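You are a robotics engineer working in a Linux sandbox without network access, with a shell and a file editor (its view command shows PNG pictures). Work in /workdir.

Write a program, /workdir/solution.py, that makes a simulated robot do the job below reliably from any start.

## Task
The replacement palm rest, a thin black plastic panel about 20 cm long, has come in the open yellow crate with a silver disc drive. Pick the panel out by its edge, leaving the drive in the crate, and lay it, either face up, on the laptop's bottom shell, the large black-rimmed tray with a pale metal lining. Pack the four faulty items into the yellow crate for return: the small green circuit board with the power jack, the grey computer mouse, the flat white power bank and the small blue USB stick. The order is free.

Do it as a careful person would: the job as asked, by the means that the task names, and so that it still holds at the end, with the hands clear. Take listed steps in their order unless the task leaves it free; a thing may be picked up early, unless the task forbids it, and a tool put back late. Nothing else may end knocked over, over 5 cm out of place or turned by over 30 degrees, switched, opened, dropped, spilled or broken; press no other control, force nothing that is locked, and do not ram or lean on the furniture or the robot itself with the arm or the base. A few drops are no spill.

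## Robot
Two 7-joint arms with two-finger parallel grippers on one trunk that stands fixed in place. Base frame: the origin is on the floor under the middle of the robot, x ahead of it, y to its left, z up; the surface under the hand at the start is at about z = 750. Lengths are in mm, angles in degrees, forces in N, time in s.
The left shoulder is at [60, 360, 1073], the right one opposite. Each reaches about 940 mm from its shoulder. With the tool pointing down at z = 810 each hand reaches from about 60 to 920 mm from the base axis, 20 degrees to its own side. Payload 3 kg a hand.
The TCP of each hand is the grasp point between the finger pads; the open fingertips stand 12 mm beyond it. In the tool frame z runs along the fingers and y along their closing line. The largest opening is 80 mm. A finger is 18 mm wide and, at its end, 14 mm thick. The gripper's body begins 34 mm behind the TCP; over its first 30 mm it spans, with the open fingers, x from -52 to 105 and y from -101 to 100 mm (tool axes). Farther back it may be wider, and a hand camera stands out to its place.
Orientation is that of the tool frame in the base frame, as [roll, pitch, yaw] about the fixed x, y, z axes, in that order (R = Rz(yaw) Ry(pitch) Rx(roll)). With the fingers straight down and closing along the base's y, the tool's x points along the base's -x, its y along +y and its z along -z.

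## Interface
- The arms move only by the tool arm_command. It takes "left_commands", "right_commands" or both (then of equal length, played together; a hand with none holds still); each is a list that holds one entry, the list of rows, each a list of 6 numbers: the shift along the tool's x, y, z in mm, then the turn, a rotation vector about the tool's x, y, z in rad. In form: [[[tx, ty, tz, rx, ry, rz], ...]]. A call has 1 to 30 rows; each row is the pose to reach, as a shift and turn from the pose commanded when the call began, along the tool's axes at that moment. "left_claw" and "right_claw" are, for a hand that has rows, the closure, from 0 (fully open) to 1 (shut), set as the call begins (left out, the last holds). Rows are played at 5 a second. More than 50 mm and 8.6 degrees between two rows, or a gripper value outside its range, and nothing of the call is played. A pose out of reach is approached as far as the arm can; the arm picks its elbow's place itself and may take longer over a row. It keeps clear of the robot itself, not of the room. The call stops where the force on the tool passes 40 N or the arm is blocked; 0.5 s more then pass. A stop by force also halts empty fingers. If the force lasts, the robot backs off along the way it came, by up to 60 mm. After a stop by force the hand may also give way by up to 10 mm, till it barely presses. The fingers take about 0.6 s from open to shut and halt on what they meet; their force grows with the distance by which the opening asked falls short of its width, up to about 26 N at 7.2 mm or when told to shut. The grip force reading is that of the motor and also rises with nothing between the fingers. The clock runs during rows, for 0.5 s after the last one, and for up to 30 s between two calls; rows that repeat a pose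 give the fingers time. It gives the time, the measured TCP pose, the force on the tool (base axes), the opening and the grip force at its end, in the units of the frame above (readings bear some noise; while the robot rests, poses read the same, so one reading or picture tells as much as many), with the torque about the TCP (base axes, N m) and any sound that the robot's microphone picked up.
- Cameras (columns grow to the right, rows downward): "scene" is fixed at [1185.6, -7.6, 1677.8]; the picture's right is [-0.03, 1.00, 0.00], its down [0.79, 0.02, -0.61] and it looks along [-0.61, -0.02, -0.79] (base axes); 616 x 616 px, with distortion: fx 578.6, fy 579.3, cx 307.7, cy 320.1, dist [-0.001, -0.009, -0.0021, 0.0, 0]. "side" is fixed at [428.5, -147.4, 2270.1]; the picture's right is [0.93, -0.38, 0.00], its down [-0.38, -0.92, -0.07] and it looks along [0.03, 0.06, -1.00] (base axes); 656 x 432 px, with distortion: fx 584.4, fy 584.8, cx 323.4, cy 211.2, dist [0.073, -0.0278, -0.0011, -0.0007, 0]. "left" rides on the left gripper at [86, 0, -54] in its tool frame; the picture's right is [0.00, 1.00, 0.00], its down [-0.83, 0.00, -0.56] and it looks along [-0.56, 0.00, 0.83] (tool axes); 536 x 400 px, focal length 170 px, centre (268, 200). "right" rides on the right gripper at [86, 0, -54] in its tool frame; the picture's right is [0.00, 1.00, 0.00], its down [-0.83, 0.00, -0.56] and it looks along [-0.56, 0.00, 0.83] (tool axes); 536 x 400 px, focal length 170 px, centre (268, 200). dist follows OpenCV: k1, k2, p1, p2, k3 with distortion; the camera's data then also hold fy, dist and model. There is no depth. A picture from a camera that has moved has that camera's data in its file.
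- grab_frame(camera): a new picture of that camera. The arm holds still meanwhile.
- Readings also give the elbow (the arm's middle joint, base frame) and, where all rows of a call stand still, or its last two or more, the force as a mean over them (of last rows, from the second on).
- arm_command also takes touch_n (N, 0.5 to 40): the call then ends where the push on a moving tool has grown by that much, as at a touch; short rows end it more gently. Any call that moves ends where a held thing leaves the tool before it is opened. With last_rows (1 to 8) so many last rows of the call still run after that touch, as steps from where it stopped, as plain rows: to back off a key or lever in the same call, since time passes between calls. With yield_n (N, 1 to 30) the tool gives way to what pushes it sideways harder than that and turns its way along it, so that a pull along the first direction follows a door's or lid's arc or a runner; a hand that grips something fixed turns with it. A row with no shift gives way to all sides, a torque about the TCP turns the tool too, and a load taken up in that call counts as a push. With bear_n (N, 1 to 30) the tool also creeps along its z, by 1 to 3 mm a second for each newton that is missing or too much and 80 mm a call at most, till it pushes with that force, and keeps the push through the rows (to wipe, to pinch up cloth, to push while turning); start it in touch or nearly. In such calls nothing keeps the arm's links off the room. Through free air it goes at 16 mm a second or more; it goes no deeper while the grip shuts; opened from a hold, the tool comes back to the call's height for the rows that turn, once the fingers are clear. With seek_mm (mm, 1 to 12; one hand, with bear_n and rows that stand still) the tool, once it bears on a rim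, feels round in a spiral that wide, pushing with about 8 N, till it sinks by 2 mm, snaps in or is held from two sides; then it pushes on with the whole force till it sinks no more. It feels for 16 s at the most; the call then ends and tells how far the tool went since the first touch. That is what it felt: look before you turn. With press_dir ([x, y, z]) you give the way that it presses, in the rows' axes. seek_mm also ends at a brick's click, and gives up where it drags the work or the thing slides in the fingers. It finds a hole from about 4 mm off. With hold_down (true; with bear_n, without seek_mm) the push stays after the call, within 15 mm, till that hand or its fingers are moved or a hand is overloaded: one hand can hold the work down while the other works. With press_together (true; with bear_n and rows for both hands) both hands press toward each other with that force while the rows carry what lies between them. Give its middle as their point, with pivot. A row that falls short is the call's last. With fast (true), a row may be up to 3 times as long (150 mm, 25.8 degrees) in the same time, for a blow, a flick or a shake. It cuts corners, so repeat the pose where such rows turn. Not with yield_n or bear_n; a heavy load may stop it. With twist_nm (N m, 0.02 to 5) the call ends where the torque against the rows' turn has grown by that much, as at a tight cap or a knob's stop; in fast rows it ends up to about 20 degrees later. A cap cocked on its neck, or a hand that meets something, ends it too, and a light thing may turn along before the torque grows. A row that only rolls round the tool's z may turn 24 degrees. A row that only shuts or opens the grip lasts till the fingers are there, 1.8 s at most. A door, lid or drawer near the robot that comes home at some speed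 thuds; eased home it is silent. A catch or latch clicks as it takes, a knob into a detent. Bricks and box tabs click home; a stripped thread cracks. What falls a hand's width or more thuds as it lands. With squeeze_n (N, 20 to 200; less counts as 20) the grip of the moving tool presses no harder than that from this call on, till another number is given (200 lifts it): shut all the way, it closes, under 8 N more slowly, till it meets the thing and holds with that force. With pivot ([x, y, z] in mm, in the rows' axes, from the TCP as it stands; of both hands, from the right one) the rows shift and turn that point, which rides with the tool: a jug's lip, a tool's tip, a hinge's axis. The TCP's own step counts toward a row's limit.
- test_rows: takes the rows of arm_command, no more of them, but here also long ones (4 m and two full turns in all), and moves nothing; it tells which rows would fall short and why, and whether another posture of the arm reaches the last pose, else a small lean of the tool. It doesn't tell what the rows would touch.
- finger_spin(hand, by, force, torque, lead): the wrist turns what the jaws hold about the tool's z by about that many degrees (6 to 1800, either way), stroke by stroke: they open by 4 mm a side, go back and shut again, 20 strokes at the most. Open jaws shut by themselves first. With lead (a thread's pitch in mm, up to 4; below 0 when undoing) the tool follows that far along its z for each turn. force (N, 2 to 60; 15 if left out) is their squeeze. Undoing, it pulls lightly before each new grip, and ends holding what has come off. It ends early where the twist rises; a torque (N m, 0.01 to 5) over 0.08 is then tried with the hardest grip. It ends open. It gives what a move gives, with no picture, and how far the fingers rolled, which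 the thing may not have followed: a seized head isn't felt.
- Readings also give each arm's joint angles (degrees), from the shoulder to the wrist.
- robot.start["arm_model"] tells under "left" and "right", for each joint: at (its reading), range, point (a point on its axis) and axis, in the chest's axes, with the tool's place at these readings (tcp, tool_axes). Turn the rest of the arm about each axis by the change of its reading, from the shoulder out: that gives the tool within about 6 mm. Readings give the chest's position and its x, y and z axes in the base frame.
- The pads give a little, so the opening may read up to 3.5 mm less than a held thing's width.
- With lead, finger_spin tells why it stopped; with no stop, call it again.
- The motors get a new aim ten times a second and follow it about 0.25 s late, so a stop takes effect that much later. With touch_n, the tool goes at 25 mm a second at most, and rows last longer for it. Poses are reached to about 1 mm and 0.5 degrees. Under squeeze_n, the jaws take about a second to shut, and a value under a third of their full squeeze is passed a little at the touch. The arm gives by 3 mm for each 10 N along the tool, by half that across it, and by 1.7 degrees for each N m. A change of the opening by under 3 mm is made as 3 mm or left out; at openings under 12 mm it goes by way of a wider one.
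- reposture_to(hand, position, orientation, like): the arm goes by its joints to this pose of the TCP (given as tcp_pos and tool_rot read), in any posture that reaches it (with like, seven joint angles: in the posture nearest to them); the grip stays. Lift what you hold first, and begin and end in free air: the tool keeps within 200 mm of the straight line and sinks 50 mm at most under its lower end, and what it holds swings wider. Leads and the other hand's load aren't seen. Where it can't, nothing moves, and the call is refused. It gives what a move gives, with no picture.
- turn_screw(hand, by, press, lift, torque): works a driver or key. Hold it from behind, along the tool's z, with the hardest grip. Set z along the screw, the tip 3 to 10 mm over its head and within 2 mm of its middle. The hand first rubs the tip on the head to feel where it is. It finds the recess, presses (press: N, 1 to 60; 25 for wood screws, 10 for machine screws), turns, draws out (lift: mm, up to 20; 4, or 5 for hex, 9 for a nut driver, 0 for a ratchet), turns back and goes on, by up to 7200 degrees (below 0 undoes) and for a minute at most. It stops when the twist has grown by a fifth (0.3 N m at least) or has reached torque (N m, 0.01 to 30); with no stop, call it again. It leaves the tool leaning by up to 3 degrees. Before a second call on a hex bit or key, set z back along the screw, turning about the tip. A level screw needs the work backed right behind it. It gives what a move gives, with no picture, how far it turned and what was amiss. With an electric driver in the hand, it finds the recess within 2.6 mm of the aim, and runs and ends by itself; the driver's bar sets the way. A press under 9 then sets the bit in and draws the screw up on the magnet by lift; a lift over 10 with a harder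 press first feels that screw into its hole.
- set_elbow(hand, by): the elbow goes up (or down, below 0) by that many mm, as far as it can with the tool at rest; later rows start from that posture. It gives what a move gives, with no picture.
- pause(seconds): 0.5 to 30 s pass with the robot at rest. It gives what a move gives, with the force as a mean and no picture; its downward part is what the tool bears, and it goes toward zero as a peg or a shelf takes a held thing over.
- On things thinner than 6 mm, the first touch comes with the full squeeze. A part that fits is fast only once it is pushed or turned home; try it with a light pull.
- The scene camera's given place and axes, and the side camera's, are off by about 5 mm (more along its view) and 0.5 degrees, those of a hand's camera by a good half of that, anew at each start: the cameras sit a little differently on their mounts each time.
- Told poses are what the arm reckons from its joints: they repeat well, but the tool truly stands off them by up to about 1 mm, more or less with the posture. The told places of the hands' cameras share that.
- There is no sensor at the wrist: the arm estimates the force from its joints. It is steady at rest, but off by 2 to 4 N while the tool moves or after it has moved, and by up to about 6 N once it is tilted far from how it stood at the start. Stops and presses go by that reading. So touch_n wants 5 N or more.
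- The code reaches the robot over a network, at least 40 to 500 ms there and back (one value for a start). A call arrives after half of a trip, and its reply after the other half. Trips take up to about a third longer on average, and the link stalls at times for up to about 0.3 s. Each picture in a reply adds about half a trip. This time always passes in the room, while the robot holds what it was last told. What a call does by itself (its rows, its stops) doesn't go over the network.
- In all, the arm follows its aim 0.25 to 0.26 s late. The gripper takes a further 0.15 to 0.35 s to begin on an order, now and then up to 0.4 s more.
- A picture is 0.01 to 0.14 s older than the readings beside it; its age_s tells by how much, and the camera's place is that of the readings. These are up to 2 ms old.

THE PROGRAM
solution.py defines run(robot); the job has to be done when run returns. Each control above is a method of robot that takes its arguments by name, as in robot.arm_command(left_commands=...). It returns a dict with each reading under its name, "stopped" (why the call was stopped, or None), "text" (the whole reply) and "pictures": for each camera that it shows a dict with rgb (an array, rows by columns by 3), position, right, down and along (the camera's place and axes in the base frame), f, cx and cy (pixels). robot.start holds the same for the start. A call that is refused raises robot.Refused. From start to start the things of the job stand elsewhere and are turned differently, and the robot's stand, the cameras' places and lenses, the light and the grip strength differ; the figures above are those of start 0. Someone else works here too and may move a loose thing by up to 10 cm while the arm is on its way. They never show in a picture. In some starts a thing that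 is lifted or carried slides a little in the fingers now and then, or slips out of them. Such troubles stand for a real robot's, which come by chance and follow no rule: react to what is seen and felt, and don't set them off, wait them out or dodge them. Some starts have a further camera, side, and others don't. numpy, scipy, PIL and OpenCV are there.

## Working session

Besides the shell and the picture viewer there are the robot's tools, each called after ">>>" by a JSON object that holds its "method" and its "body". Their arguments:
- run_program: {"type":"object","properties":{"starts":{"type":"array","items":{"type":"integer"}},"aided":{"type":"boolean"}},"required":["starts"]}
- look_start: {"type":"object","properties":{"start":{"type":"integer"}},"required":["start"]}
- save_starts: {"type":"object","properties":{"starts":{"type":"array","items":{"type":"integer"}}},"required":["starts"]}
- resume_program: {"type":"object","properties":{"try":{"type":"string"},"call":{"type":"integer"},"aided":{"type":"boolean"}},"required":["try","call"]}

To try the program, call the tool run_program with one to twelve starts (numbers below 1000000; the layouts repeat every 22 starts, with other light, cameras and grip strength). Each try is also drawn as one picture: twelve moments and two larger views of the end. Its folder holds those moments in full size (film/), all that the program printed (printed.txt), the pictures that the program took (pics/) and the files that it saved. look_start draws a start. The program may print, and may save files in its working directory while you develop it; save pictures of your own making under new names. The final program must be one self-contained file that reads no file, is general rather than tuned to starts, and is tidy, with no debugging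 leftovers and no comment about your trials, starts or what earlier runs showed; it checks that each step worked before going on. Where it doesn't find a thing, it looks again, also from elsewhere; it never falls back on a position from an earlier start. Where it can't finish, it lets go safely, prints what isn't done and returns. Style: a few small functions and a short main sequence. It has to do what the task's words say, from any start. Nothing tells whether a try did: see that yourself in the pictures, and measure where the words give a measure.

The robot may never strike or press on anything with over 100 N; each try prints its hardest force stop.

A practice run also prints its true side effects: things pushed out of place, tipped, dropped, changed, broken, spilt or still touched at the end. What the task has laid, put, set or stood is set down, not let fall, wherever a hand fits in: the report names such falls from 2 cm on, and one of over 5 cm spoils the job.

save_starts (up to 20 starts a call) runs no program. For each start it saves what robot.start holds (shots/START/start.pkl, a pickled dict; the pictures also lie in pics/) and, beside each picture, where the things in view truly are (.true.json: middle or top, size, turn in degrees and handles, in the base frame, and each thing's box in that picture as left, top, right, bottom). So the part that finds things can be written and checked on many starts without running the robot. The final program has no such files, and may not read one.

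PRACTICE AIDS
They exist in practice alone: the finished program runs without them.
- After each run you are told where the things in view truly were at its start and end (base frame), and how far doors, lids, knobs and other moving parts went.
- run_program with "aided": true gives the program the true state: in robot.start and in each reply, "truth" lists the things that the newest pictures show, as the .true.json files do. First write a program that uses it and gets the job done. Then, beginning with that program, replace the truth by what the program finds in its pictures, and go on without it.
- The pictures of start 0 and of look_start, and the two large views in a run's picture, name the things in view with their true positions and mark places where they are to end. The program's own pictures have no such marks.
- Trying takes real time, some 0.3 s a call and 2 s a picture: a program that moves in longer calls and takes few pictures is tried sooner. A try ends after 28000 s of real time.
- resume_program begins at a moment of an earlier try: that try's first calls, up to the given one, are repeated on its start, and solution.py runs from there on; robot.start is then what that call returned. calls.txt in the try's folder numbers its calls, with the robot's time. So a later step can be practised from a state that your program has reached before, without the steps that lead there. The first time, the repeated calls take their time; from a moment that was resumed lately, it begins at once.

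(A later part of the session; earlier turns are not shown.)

View /workdir/v/ends_a.png

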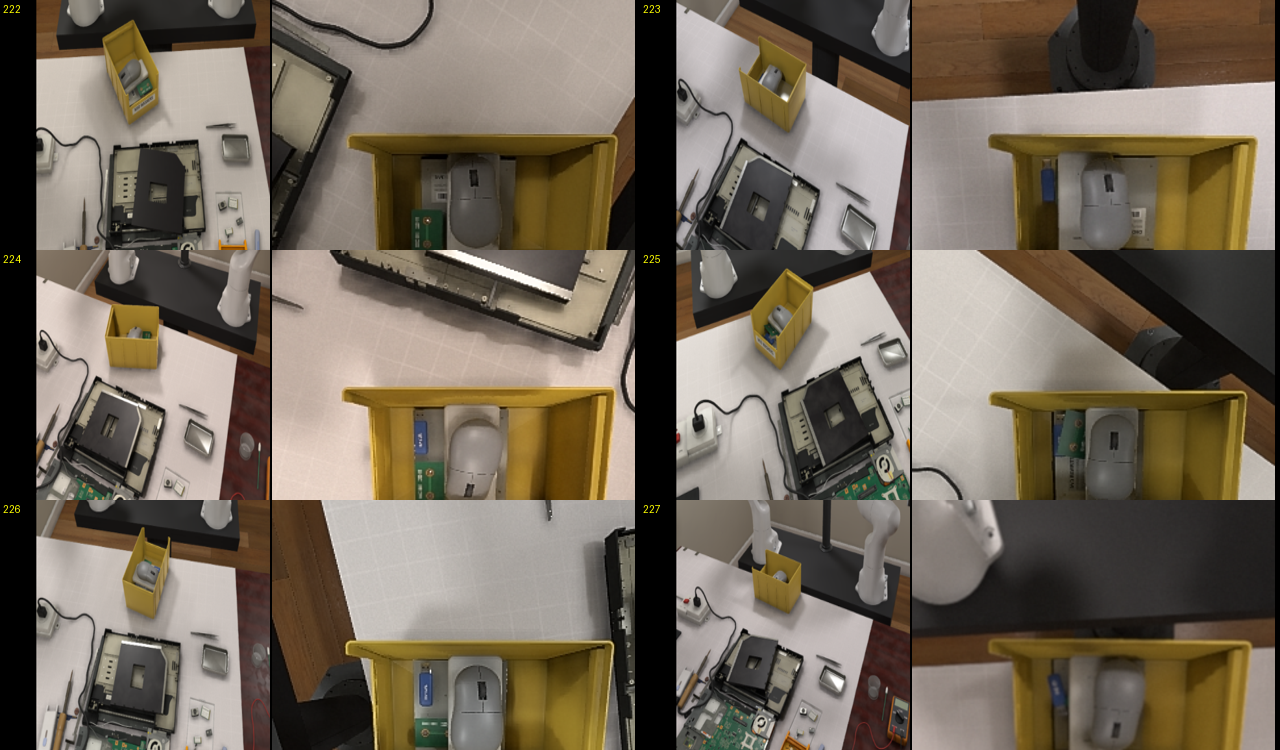

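View /workdir/v/ends_b.png

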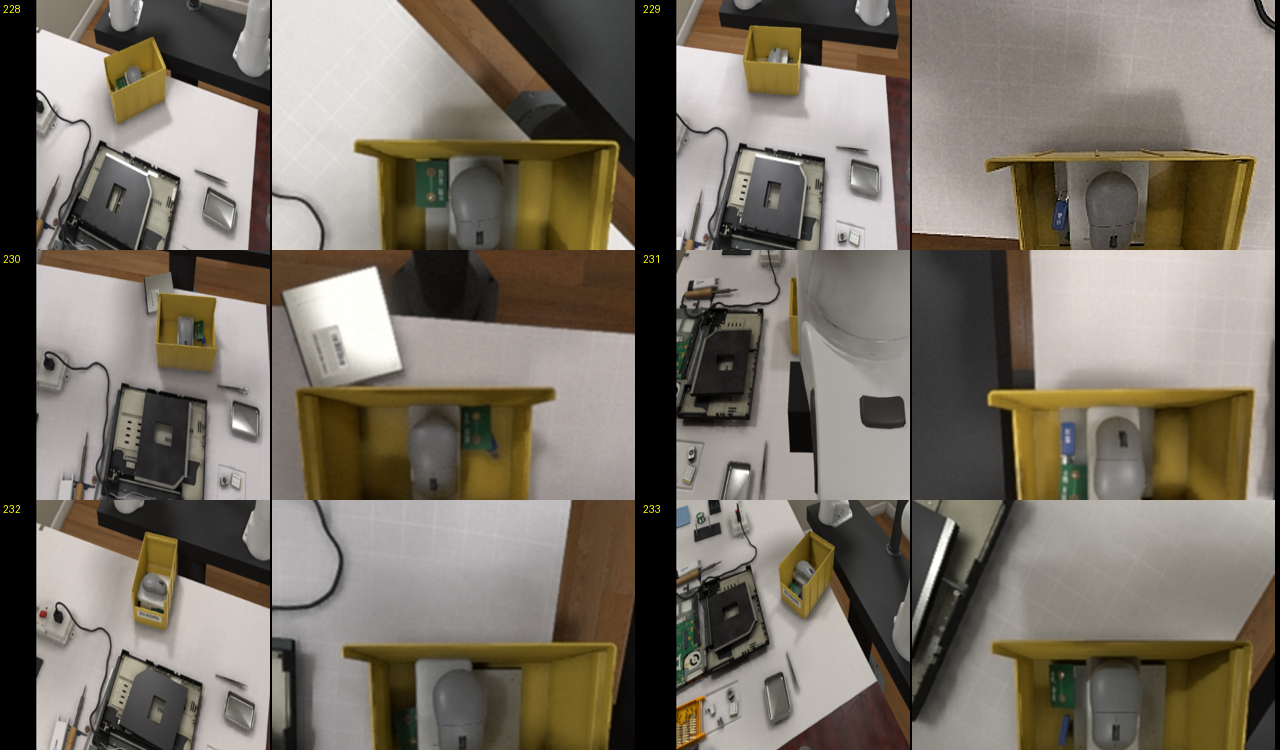

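>>> {"method": "run_program", "body": {"starts": [234,235,236,237,238,239,240,241,242,243], "aided": false}}

```text
start 234: the program ran to its end; ended at 419 s after 164 calls; force stops 0; side effects: none; picture: runs/046_start234/film.png
truly, at the start (base frame, mm): palm rest middle [410.0, 0.0, 881.0], turned -180.0 degrees; laptop bottom shell middle [781.0, 33.0, 775.0], turned 90.0 degrees; power bank middle [448.0, 549.0, 757.0], turned 44.0 degrees; parts bin middle [446.0, -38.0, 812.0], turned 124.0 degrees; power jack board middle [536.0, 293.0, 757.0], turned -14.0 degrees; computer mouse middle [380.0, -364.0, 769.0], turned -21.0 degrees; usb stick middle [461.0, 204.0, 754.0], turned 92.0 degrees; disc drive tray middle [402.0, -19.0, 889.0], slid to 0.0 (shut 0.0, open 95.0); disc drive middle [406.0, -8.0, 890.0], turned -173.0 degrees; soldering iron plug middle [665.0, -420.0, 807.0], turned 90.0 degrees; tweezers leg middle [602.0, 303.0, 754.0], turned to -0.0 degrees (shut 0.0, open 6.0); tweezers middle [608.0, 306.0, 754.0], turned 90.0 degrees; soldering iron cord middle [782.0, -227.0, 777.0]
truly, at the end (base frame, mm): palm rest middle [779.0, 21.0, 786.0], turned -180.0 degrees; laptop bottom shell middle [781.0, 33.0, 775.0], turned 90.0 degrees; power bank middle [447.0, -46.0, 789.0], turned 34.0 degrees; parts bin middle [450.0, -44.0, 812.0], turned 124.0 degrees; power jack board middle [456.0, 5.0, 774.0], turned -55.0 degrees; computer mouse middle [446.0, -48.0, 816.0], turned 44.0 degrees; usb stick middle [515.0, -27.0, 771.0], turned 124.0 degrees
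truly, parts that move: disc drive tray slides from 0 (shut) to 95 (open) mm: 0 at the start, 0 to 0 on the way, 0 at the end; tweezers leg turns from 0 (shut) to 6 (open) degrees: -0 at the start, -0 to -0 on the way, -0 at the end; bit case lid turns from 0 (shut) to 180 (open) degrees: 180 at the start, 180 to 180 on the way, 180 at the end; bench socket switch turns from -14 (shut) to 14 (open) degrees: -14 at the start, -14 to -14 on the way, -14 at the end; disc drive eject button slides from 0 (shut) to 2 (open) mm: -0 at the start, -0 to -0 on the way, -0 at the end; fan rotor turns from 0 (shut) to 360 (open) degrees: 0 at the start, 0 to 0 on the way, 0 at the end; multimeter dial turns from 0 (shut) to 120 (open) degrees: 0 at the start, 0 to 0 on the way, 0 at the end
Setback: the USB stick has moved

start 235: the program ran to its end; ended at 422 s after 195 calls; force stops 0; side effects: none; picture: runs/046_start235/film.png
truly, at the start (base frame, mm): palm rest middle [332.0, -98.0, 832.0], turned 179.0 degrees; laptop bottom shell middle [731.0, -67.0, 775.0], turned 90.0 degrees; power bank middle [334.0, 444.0, 757.0], turned -39.0 degrees; parts bin middle [435.0, -191.0, 812.0], turned 179.0 degrees; power jack board middle [356.0, 270.0, 757.0], turned 132.0 degrees; computer mouse middle [442.0, -394.0, 769.0], turned -55.0 degrees; usb stick middle [478.0, 86.0, 754.0], turned -5.0 degrees; tweezers leg middle [552.0, 203.0, 754.0], turned to -0.0 degrees (shut 0.0, open 6.0); tweezers middle [558.0, 206.0, 754.0], turned 90.0 degrees; steel parts dish middle [630.0, 250.0, 759.0], turned 86.0 degrees; soldering iron cord middle [732.0, -327.0, 777.0]; soldering iron plug middle [615.0, -520.0, 807.0], turned 90.0 degrees; small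 plastic cup middle [600.0, 430.0, 772.0], turned 90.0 degrees; modem card middle [778.0, 215.0, 754.0], turned 78.0 degrees
truly, at the end (base frame, mm): palm rest middle [733.0, -80.0, 786.0], turned -89.0 degrees; laptop bottom shell middle [731.0, -67.0, 775.0], turned 90.0 degrees; power bank middle [441.0, -191.0, 773.0], turned -91.0 degrees; parts bin middle [440.0, -191.0, 812.0], turned 179.0 degrees; power jack board middle [477.0, -132.0, 770.0], turned -1.0 degrees; computer mouse middle [428.0, -190.0, 798.0], turned -93.0 degrees; usb stick middle [464.0, -127.0, 758.0], turned 178.0 degrees
truly, parts that move: tweezers leg turns from 0 (shut) to 6 (open) degrees: -0 at the start, -0 to -0 on the way, -0 at the end; bit case lid turns from 0 (shut) to 180 (open) degrees: 180 at the start, 180 to 180 on the way, 180 at the end; disc drive tray slides from 0 (shut) to 95 (open) mm: 0 at the start, 0 to 0 on the way, 0 at the end; bench socket switch turns from -14 (shut) to 14 (open) degrees: -14 at the start, -14 to -14 on the way, -14 at the end; fan rotor turns from 0 (shut) to 360 (open) degrees: 0 at the start, 0 to 0 on the way, 0 at the end; multimeter dial turns from 0 (shut) to 120 (open) degrees: 0 at the start, 0 to 0 on the way, 0 at the end; disc drive eject button slides from 0 (shut) to 2 (open) mm: -0 at the start, -0 to -0 on the way, -0 at the end; board holder jaw slides from 0 (shut) to 60 (open) mm: -0 at the start, -0 to -0 on the way, -0 at the end
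The drive is not seen lying in the crate; it is left where it is.
Setback: the mouse has moved

start 236: the program ran to its end; ended at 429 s after 191 calls; force stops 0; side effects: none; picture: runs/046_start236/film.png
truly, at the start (base frame, mm): palm rest middle [395.0, -44.0, 832.0], turned -167.0 degrees; laptop bottom shell middle [781.0, -17.0, 775.0], turned 90.0 degrees; power bank middle [360.0, 326.0, 758.0], turned 168.0 degrees; parts bin middle [490.0, 7.0, 812.0], turned 13.0 degrees; power jack board middle [339.0, 133.0, 757.0], turned 98.0 degrees; computer mouse middle [543.0, -450.0, 769.0], turned -105.0 degrees; usb stick middle [464.0, 383.0, 754.0], turned 28.0 degrees; soldering iron cord middle [782.0, -277.0, 777.0]; tweezers leg middle [602.0, 253.0, 754.0], turned to -0.0 degrees (shut 0.0, open 6.0); tweezers middle [608.0, 256.0, 754.0], turned 90.0 degrees; laptop display middle [796.0, -31.0, 758.0], turned 90.0 degrees; disc drive middle [359.0, -56.0, 804.0], turned -167.0 degrees
truly, at the end (base frame, mm): palm rest middle [777.0, -33.0, 786.0], turned -88.0 degrees; laptop bottom shell middle [781.0, -17.0, 775.0], turned 90.0 degrees; power bank middle [495.0, 7.0, 772.0], turned 103.0 degrees; parts bin middle [495.0, 9.0, 812.0], turned 13.0 degrees; power jack board middle [538.0, -44.0, 770.0], turned -169.0 degrees; computer mouse middle [497.0, 9.0, 799.0], turned -75.0 degrees; usb stick middle [545.0, -47.0, 758.0], turned 13.0 degrees
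truly, parts that move: tweezers leg turns from 0 (shut) to 6 (open) degrees: -0 at the start, -0 to -0 on the way, -0 at the end; bit case lid turns from 0 (shut) to 180 (open) degrees: 180 at the start, 180 to 180 on the way, 180 at the end; disc drive tray slides from 0 (shut) to 95 (open) mm: 0 at the start, 0 to 0 on the way, 0 at the end; bench socket switch turns from -14 (shut) to 14 (open) degrees: -14 at the start, -14 to -14 on the way, -14 at the end; fan rotor turns from 0 (shut) to 360 (open) degrees: 0 at the start, 0 to 0 on the way, 0 at the end; multimeter dial turns from 0 (shut) to 120 (open) degrees: 0 at the start, 0 to 0 on the way, 0 at the end; board holder jaw slides from 0 (shut) to 60 (open) mm: -0 at the start, -0 to -0 on the way, -0 at the end; disc drive eject button slides from 0 (shut) to 2 (open) mm: -0 at the start, -0 to -0 on the way, -0 at the end
The drive is not seen lying in the crate; it is left where it is.

start 237: the program ran to its end; ended at 1305 s after 604 calls; force stops 0; side effects: none; picture: runs/046_start237/film.png
truly, at the start (base frame, mm): palm rest middle [360.0, -100.0, 881.0], turned -180.0 degrees; laptop bottom shell middle [731.0, -67.0, 775.0], turned 90.0 degrees; power bank middle [421.0, 464.0, 757.0], turned 20.0 degrees; parts bin middle [381.0, -57.0, 812.0], turned 26.0 degrees; power jack board middle [416.0, 149.0, 757.0], turned 172.0 degrees; computer mouse middle [357.0, -383.0, 769.0], turned -110.0 degrees; usb stick middle [323.0, 130.0, 754.0], turned 40.0 degrees; disc drive middle [356.0, -108.0, 890.0], turned -173.0 degrees; tweezers leg middle [552.0, 203.0, 754.0], turned to -0.0 degrees (shut 0.0, open 6.0); tweezers middle [558.0, 206.0, 754.0], turned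 90.0 degrees; disc drive tray middle [352.0, -119.0, 889.0], slid to 0.0 (shut 0.0, open 95.0); steel parts dish middle [630.0, 250.0, 759.0], turned 86.0 degrees; soldering iron cord middle [732.0, -327.0, 777.0]; small plastic cup middle [600.0, 430.0, 772.0], turned 90.0 degrees; laptop display middle [746.0, -81.0, 758.0], turned 90.0 degrees
truly, at the end (base frame, mm): palm rest middle [555.0, -64.0, 839.0], turned 175.0 degrees; laptop bottom shell middle [731.0, -67.0, 775.0], turned 90.0 degrees; power bank middle [372.0, -62.0, 782.0], turned -64.0 degrees; parts bin middle [371.0, -61.0, 812.0], turned 26.0 degrees; power jack board middle [388.0, -152.0, 766.0], turned -149.0 degrees; computer mouse middle [374.0, -59.0, 809.0], turned -64.0 degrees; usb stick middle [381.0, -122.0, 771.0], turned 26.0 degrees
truly, parts that move: tweezers leg turns from 0 (shut) to 6 (open) degrees: -0 at the start, -0 to -0 on the way, -0 at the end; disc drive tray slides from 0 (shut) to 95 (open) mm: 0 at the start, 0 to 0 on the way, 0 at the end; multimeter dial turns from 0 (shut) to 120 (open) degrees: 0 at the start, 0 to 0 on the way, 0 at the end; bit case lid turns from 0 (shut) to 180 (open) degrees: 180 at the start, 180 to 180 on the way, 180 at the end; bench socket switch turns from -14 (shut) to 14 (open) degrees: -14 at the start, -14 to -14 on the way, -14 at the end; fan rotor turns from 0 (shut) to 360 (open) degrees: 0 at the start, 0 to 0 on the way, 0 at the end; disc drive eject button slides from 0 (shut) to 2 (open) mm: -0 at the start, -0 to -0 on the way, -0 at the end
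Setback: the right arm was stopped: stopped in row 8 (right hand): the held thing left the tool; the commanded pose is now the measured one
Setback: the panel is not to be seen
Setback: the panel is not to be seen
Setback: the panel is not to be seen
Setback: the panel is not to be seen
Setback: the panel is not to be seen
Setback: the panel is not to be seen
Setback: the panel is not to be seen
Not done: laying the panel on the shell.
Setback: the left arm was stopped: stopped in row 13 (left hand): the held thing left the tool; the commanded pose is now the measured one

start 238: the program ran to its end; ended at 353 s after 147 calls; force stops 0; side effects: none; picture: runs/046_start238/film.png
truly, at the start (base frame, mm): palm rest middle [410.0, -50.0, 881.0], turned 180.0 degrees; laptop bottom shell middle [781.0, -17.0, 775.0], turned 90.0 degrees; power bank middle [541.0, 380.0, 758.0], turned -89.0 degrees; parts bin middle [475.0, -33.0, 812.0], turned 62.0 degrees; power jack board middle [360.0, 170.0, 757.0], turned 66.0 degrees; computer mouse middle [472.0, -254.0, 769.0], turned -68.0 degrees; usb stick middle [459.0, 185.0, 754.0], turned -81.0 degrees; disc drive middle [406.0, -58.0, 890.0], turned -173.0 degrees; disc drive tray middle [402.0, -69.0, 889.0], slid to 0.0 (shut 0.0, open 95.0); tweezers leg middle [602.0, 253.0, 754.0], turned to -0.0 degrees (shut 0.0, open 6.0); tweezers middle [608.0, 256.0, 754.0], turned 90.0 degrees; steel parts dish middle [680.0, 300.0, 759.0], turned 86.0 degrees; small plastic cup middle [650.0, 480.0, 772.0], turned 90.0 degrees
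truly, at the end (base frame, mm): palm rest middle [775.0, 17.0, 784.0], turned 176.0 degrees; laptop bottom shell middle [781.0, -17.0, 775.0], turned 90.0 degrees; power bank middle [480.0, -27.0, 789.0], turned 154.0 degrees; parts bin middle [480.0, -26.0, 812.0], turned 64.0 degrees; power jack board middle [506.0, -76.0, 777.0], turned 66.0 degrees; computer mouse middle [478.0, -31.0, 816.0], turned -26.0 degrees; usb stick middle [542.0, -33.0, 771.0], turned -115.0 degrees
truly, parts that move: disc drive tray slides from 0 (shut) to 95 (open) mm: 0 at the start, 0 to 0 on the way, 0 at the end; tweezers leg turns from 0 (shut) to 6 (open) degrees: -0 at the start, -0 to -0 on the way, -0 at the end; bit case lid turns from 0 (shut) to 180 (open) degrees: 180 at the start, 180 to 180 on the way, 180 at the end; bench socket switch turns from -14 (shut) to 14 (open) degrees: -14 at the start, -14 to -14 on the way, -14 at the end; fan rotor turns from 0 (shut) to 360 (open) degrees: 0 at the start, 0 to 0 on the way, 0 at the end; multimeter dial turns from 0 (shut) to 120 (open) degrees: 0 at the start, 0 to 0 on the way, 0 at the end

start 239: the program ran to its end; ended at 460 s after 198 calls; force stops 0; side effects: none; picture: runs/046_start239/film.png
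truly, at the start (base frame, mm): palm rest middle [499.0, -14.0, 834.0], turned 171.0 degrees; laptop bottom shell middle [881.0, 33.0, 775.0], turned 90.0 degrees; power bank middle [552.0, 419.0, 758.0], turned 74.0 degrees; parts bin middle [597.0, -26.0, 812.0], turned -9.0 degrees; power jack board middle [471.0, 266.0, 757.0], turned -43.0 degrees; computer mouse middle [580.0, -432.0, 769.0], turned 68.0 degrees; usb stick middle [608.0, 219.0, 754.0], turned -31.0 degrees; disc drive middle [477.0, -29.0, 811.0], turned 171.0 degrees; disc drive tray middle [475.0, -39.0, 806.0], slid to 0.0 (shut 0.0, open 95.0); tweezers leg middle [702.0, 303.0, 754.0], turned to -0.0 degrees (shut 0.0, open 6.0); tweezers middle [708.0, 306.0, 754.0], turned 90.0 degrees
truly, at the end (base frame, mm): palm rest middle [880.0, 20.0, 786.0], turned -84.0 degrees; laptop bottom shell middle [881.0, 33.0, 775.0], turned 90.0 degrees; power bank middle [597.0, -50.0, 779.0], turned -99.0 degrees; parts bin middle [601.0, -27.0, 812.0], turned -9.0 degrees; power jack board middle [606.0, -65.0, 763.0], turned -43.0 degrees; computer mouse middle [602.0, -45.0, 805.0], turned 87.0 degrees; usb stick middle [608.0, -107.0, 758.0], turned -22.0 degrees
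truly, parts that move: disc drive tray slides from 0 (shut) to 95 (open) mm: 0 at the start, 0 to 0 on the way, 0 at the end; tweezers leg turns from 0 (shut) to 6 (open) degrees: -0 at the start, -0 to -0 on the way, -0 at the end; fan rotor turns from 0 (shut) to 360 (open) degrees: 0 at the start, 0 to 0 on the way, 0 at the end; bit case lid turns from 0 (shut) to 180 (open) degrees: 180 at the start, 180 to 180 on the way, 180 at the end; multimeter dial turns from 0 (shut) to 120 (open) degrees: 0 at the start, 0 to 0 on the way, 0 at the end; bench socket switch turns from -14 (shut) to 14 (open) degrees: -14 at the start, -14 to -14 on the way, -14 at the end; disc drive eject button slides from 0 (shut) to 2 (open) mm: -0 at the start, -0 to -0 on the way, -0 at the end; board holder jaw slides from 0 (shut) to 60 (open) mm: -0 at the start, -0 to -0 on the way, -0 at the end
The drive is not seen lying in the crate; it is left where it is.

start 240: the program ran to its end; ended at 381 s after 154 calls; force stops 0; side effects: none; picture: runs/046_start240/film.png
truly, at the start (base frame, mm): palm rest middle [410.0, -50.0, 881.0], turned -180.0 degrees; laptop bottom shell middle [781.0, -17.0, 775.0], turned 90.0 degrees; power bank middle [407.0, 338.0, 758.0], turned 48.0 degrees; parts bin middle [405.0, -120.0, 812.0], turned 2.0 degrees; power jack board middle [439.0, 217.0, 757.0], turned 50.0 degrees; computer mouse middle [506.0, -390.0, 769.0], turned 7.0 degrees; usb stick middle [517.0, 44.0, 754.0], turned 135.0 degrees; soldering iron plug middle [665.0, -470.0, 807.0], turned 90.0 degrees; disc drive middle [406.0, -58.0, 890.0], turned -173.0 degrees; disc drive tray middle [402.0, -69.0, 889.0], slid to 0.0 (shut 0.0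, open 95.0); soldering iron cord middle [782.0, -277.0, 777.0]; bench socket switch middle [665.0, -548.0, 789.0], turned to -14.0 degrees (shut -14.0, open 14.0); tweezers leg middle [602.0, 253.0, 754.0], turned to -0.0 degrees (shut 0.0, open 6.0); tweezers middle [608.0, 256.0, 754.0], turned 90.0 degrees; display hinge rail middle [841.0, -215.0, 754.0], turned 177.0 degrees
truly, at the end (base frame, mm): palm rest middle [782.0, -29.0, 786.0], turned -85.0 degrees; laptop bottom shell middle [781.0, -17.0, 775.0], turned 90.0 degrees; power bank middle [399.0, -147.0, 790.0], turned 92.0 degrees; parts bin middle [398.0, -121.0, 812.0], turned 2.0 degrees; power jack board middle [363.0, -147.0, 774.0], turned 5.0 degrees; computer mouse middle [396.0, -125.0, 816.0], turned 91.0 degrees; usb stick middle [365.0, -183.0, 771.0], turned 175.0 degrees
truly, parts that move: disc drive tray slides from 0 (shut) to 95 (open) mm: 0 at the start, 0 to 0 on the way, 0 at the end; bench socket switch turns from -14 (shut) to 14 (open) degrees: -14 at the start, -14 to -14 on the way, -14 at the end; tweezers leg turns from 0 (shut) to 6 (open) degrees: -0 at the start, -0 to -0 on the way, -0 at the end; bit case lid turns from 0 (shut) to 180 (open) degrees: 180 at the start, 180 to 180 on the way, 180 at the end; fan rotor turns from 0 (shut) to 360 (open) degrees: 0 at the start, 0 to 0 on the way, 0 at the end; multimeter dial turns from 0 (shut) to 120 (open) degrees: 0 at the start, 0 to 0 on the way, 0 at the end
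Setback: the circuit board has moved

start 241: the program ran to its end; ended at 427 s after 177 calls; force stops 0; side effects: none; picture: runs/046_start241/film.png
truly, at the start (base frame, mm): palm rest middle [360.0, -100.0, 881.0], turned -180.0 degrees; laptop bottom shell middle [731.0, -67.0, 775.0], turned 90.0 degrees; power bank middle [397.0, 459.0, 757.0], turned -165.0 degrees; parts bin middle [412.0, -129.0, 812.0], turned -88.0 degrees; power jack board middle [376.0, 294.0, 757.0], turned -54.0 degrees; computer mouse middle [374.0, -367.0, 769.0], turned 31.0 degrees; usb stick middle [505.0, 129.0, 754.0], turned 48.0 degrees; disc drive tray middle [352.0, -119.0, 889.0], slid to 0.0 (shut 0.0, open 95.0); disc drive middle [356.0, -108.0, 890.0], turned -173.0 degrees; tweezers leg middle [552.0, 203.0, 754.0], turned to -0.0 degrees (shut 0.0, open 6.0); tweezers middle [558.0, 206.0, 754.0], turned 90.0 degrees; soldering iron cord middle [732.0, -327.0, 777.0]; steel parts dish middle [630.0, 250.0, 759.0], turned 86.0 degrees; soldering iron plug middle [615.0, -520.0, 807.0], turned 90.0 degrees; display hinge rail middle [790.0, -265.0, 754.0], turned 177.0 degrees; small plastic cup middle [600.0, 430.0, 772.0], turned 90.0 degrees
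truly, at the end (base frame, mm): palm rest middle [731.0, -84.0, 786.0], turned -178.0 degrees; laptop bottom shell middle [731.0, -67.0, 775.0], turned 90.0 degrees; power bank middle [375.0, -129.0, 790.0], turned -179.0 degrees; parts bin middle [412.0, -128.0, 812.0], turned -89.0 degrees; power jack board middle [360.0, -93.0, 774.0], turned -89.0 degrees; computer mouse middle [397.0, -136.0, 816.0], turned 1.0 degrees; usb stick middle [321.0, -100.0, 758.0], turned 104.0 degrees
truly, parts that move: disc drive tray slides from 0 (shut) to 95 (open) mm: 0 at the start, 0 to 0.1 on the way, 0.1 at the end; tweezers leg turns from 0 (shut) to 6 (open) degrees: -0 at the start, -0 to -0 on the way, -0 at the end; multimeter dial turns from 0 (shut) to 120 (open) degrees: 0 at the start, 0 to 0 on the way, 0 at the end; bit case lid turns from 0 (shut) to 180 (open) degrees: 180 at the start, 180 to 180 on the way, 180 at the end; bench socket switch turns from -14 (shut) to 14 (open) degrees: -14 at the start, -14 to -14 on the way, -14 at the end; fan rotor turns from 0 (shut) to 360 (open) degrees: 0 at the start, 0 to 0 on the way, 0 at the end
Setback: the left arm was stopped: stopped in row 11 (left hand): the held thing left the tool; the commanded pose is now the measured one
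Setback: the left arm was stopped: stopped in row 5 (left hand): the held thing left the tool; the commanded pose is now the measured one

start 242: the program ran to its end; ended at 412 s after 170 calls; force stops 0; side effects: none; picture: runs/046_start242/film.png
truly, at the start (base frame, mm): palm rest middle [460.0, -50.0, 881.0], turned 180.0 degrees; laptop bottom shell middle [831.0, -17.0, 775.0], turned 90.0 degrees; power bank middle [554.0, 332.0, 758.0], turned -73.0 degrees; parts bin middle [524.0, -16.0, 812.0], turned -130.0 degrees; power jack board middle [392.0, 188.0, 757.0], turned 86.0 degrees; computer mouse middle [456.0, -447.0, 769.0], turned -24.0 degrees; usb stick middle [561.0, 195.0, 754.0], turned 17.0 degrees; disc drive eject button middle [477.0, -123.0, 890.0], slid to -0.0 (shut 0.0, open 2.0); disc drive tray middle [452.0, -69.0, 889.0], slid to 0.0 (shut 0.0, open 95.0); disc drive middle [456.0, -58.0, 890.0], turned -173.0 degrees; tweezers leg middle [652.0, 253.0, 754.0], turned to -0.0 degrees (shut 0.0, open 6.0); tweezers middle [658.0, 256.0, 754.0], turned 90.0 degrees; soldering iron plug middle [715.0, -470.0, 807.0], turned 90.0 degrees; soldering iron cord middle [832.0, -277.0, 777.0]; steel parts dish middle [730.0, 300.0, 759.0], turned 86.0 degrees; small plastic cup middle [700.0, 480.0, 772.0], turned 90.0 degrees
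truly, at the end (base frame, mm): palm rest middle [855.0, -19.0, 790.0], turned -87.0 degrees; laptop bottom shell middle [831.0, -17.0, 775.0], turned 90.0 degrees; power bank middle [530.0, -11.0, 782.0], turned -40.0 degrees; parts bin middle [530.0, -11.0, 812.0], turned -130.0 degrees; power jack board middle [463.0, -4.0, 774.0], turned 54.0 degrees; computer mouse middle [526.0, -14.0, 808.0], turned -40.0 degrees; usb stick middle [494.0, 50.0, 771.0], turned -129.0 degrees
truly, parts that move: disc drive eject button slides from 0 (shut) to 2 (open) mm: -0 at the start, -0 to -0 on the way, -0 at the end; disc drive tray slides from 0 (shut) to 95 (open) mm: 0 at the start, 0 to 0 on the way, 0 at the end; tweezers leg turns from 0 (shut) to 6 (open) degrees: -0 at the start, -0 to -0 on the way, -0 at the end; bench socket switch turns from -14 (shut) to 14 (open) degrees: -14 at the start, -14 to -14 on the way, -14 at the end; fan rotor turns from 0 (shut) to 360 (open) degrees: 0 at the start, 0 to 0 on the way, 0 at the end; bit case lid turns from 0 (shut) to 180 (open) degrees: 180 at the start, 180 to 180 on the way, 180 at the end; multimeter dial turns from 0 (shut) to 120 (open) degrees: 0 at the start, 0 to 0 on the way, 0 at the end
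Setback: the circuit board has moved

start 243: the program ran to its end; ended at 471 s after 211 calls; force stops 0; side effects: none; picture: runs/046_start243/film.png
truly, at the start (base frame, mm): palm rest middle [361.0, 10.0, 836.0], turned -170.0 degrees; laptop bottom shell middle [731.0, 33.0, 775.0], turned 90.0 degrees; power bank middle [332.0, 395.0, 758.0], turned 157.0 degrees; parts bin middle [400.0, -101.0, 812.0], turned -71.0 degrees; power jack board middle [350.0, 308.0, 757.0], turned 49.0 degrees; computer mouse middle [328.0, -458.0, 769.0], turned -91.0 degrees; usb stick middle [434.0, 271.0, 754.0], turned -21.0 degrees; soldering iron cord middle [732.0, -227.0, 777.0]; steel parts dish middle [630.0, 350.0, 759.0], turned 86.0 degrees; soldering iron plug middle [615.0, -420.0, 807.0], turned 90.0 degrees; tweezers leg middle [552.0, 303.0, 754.0], turned to -0.0 degrees (shut 0.0, open 6.0); tweezers middle [558.0, 306.0, 754.0], turned 90.0 degrees; small plastic cup middle [600.0, 530.0, 772.0], turned 90.0 degrees; display hinge rail middle [791.0, -165.0, 754.0], turned 177.0 degrees; copper braid coil middle [843.0, -183.0, 752.0], turned 90.0 degrees; card reader board middle [862.0, -223.0, 751.0], turned 90.0 degrees
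truly, at the end (base frame, mm): palm rest middle [730.0, 53.0, 785.0], turned -179.0 degrees; laptop bottom shell middle [731.0, 33.0, 775.0], turned 90.0 degrees; power bank middle [401.0, -100.0, 772.0], turned 19.0 degrees; parts bin middle [400.0, -100.0, 812.0], turned -71.0 degrees; power jack board middle [338.0, -87.0, 761.0], turned -68.0 degrees; computer mouse middle [396.0, -98.0, 799.0], turned 16.0 degrees; usb stick middle [407.0, -135.0, 758.0], turned -68.0 degrees
truly, parts that move: tweezers leg turns from 0 (shut) to 6 (open) degrees: -0 at the start, -0 to -0 on the way, -0 at the end; multimeter dial turns from 0 (shut) to 120 (open) degrees: 0 at the start, 0 to 0 on the way, 0 at the end; disc drive tray slides from 0 (shut) to 95 (open) mm: 0 at the start, 0 to 0 on the way, 0 at the end; bit case lid turns from 0 (shut) to 180 (open) degrees: 180 at the start, 180 to 180 on the way, 180 at the end; fan rotor turns from 0 (shut) to 360 (open) degrees: 0 at the start, 0 to 0 on the way, 0 at the end; bench socket switch turns from -14 (shut) to 14 (open) degrees: -14 at the start, -14 to -14 on the way, -14 at the end; disc drive eject button slides from 0 (shut) to 2 (open) mm: -0 at the start, -0 to -0 on the way, -0 at the end; hinge leaf turns from 0 (shut) to 175 (open) degrees: -0 at the start, -0 to -0 on the way, -0 at the end
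The drive is not seen lying in the crate; it is left where it is.
Setback: the left arm was stopped: stopped in row 13 (left hand): the held thing left the tool; the commanded pose is now the measured one
Setback: the USB stick has moved
Setback: the left arm was stopped: stopped in row 5 (left hand): the held thing left the tool; the commanded pose is now the measured one
Setback: the right arm was stopped: stopped in row 15 (right hand): the held thing left the tool; the commanded pose is now the measured one
```

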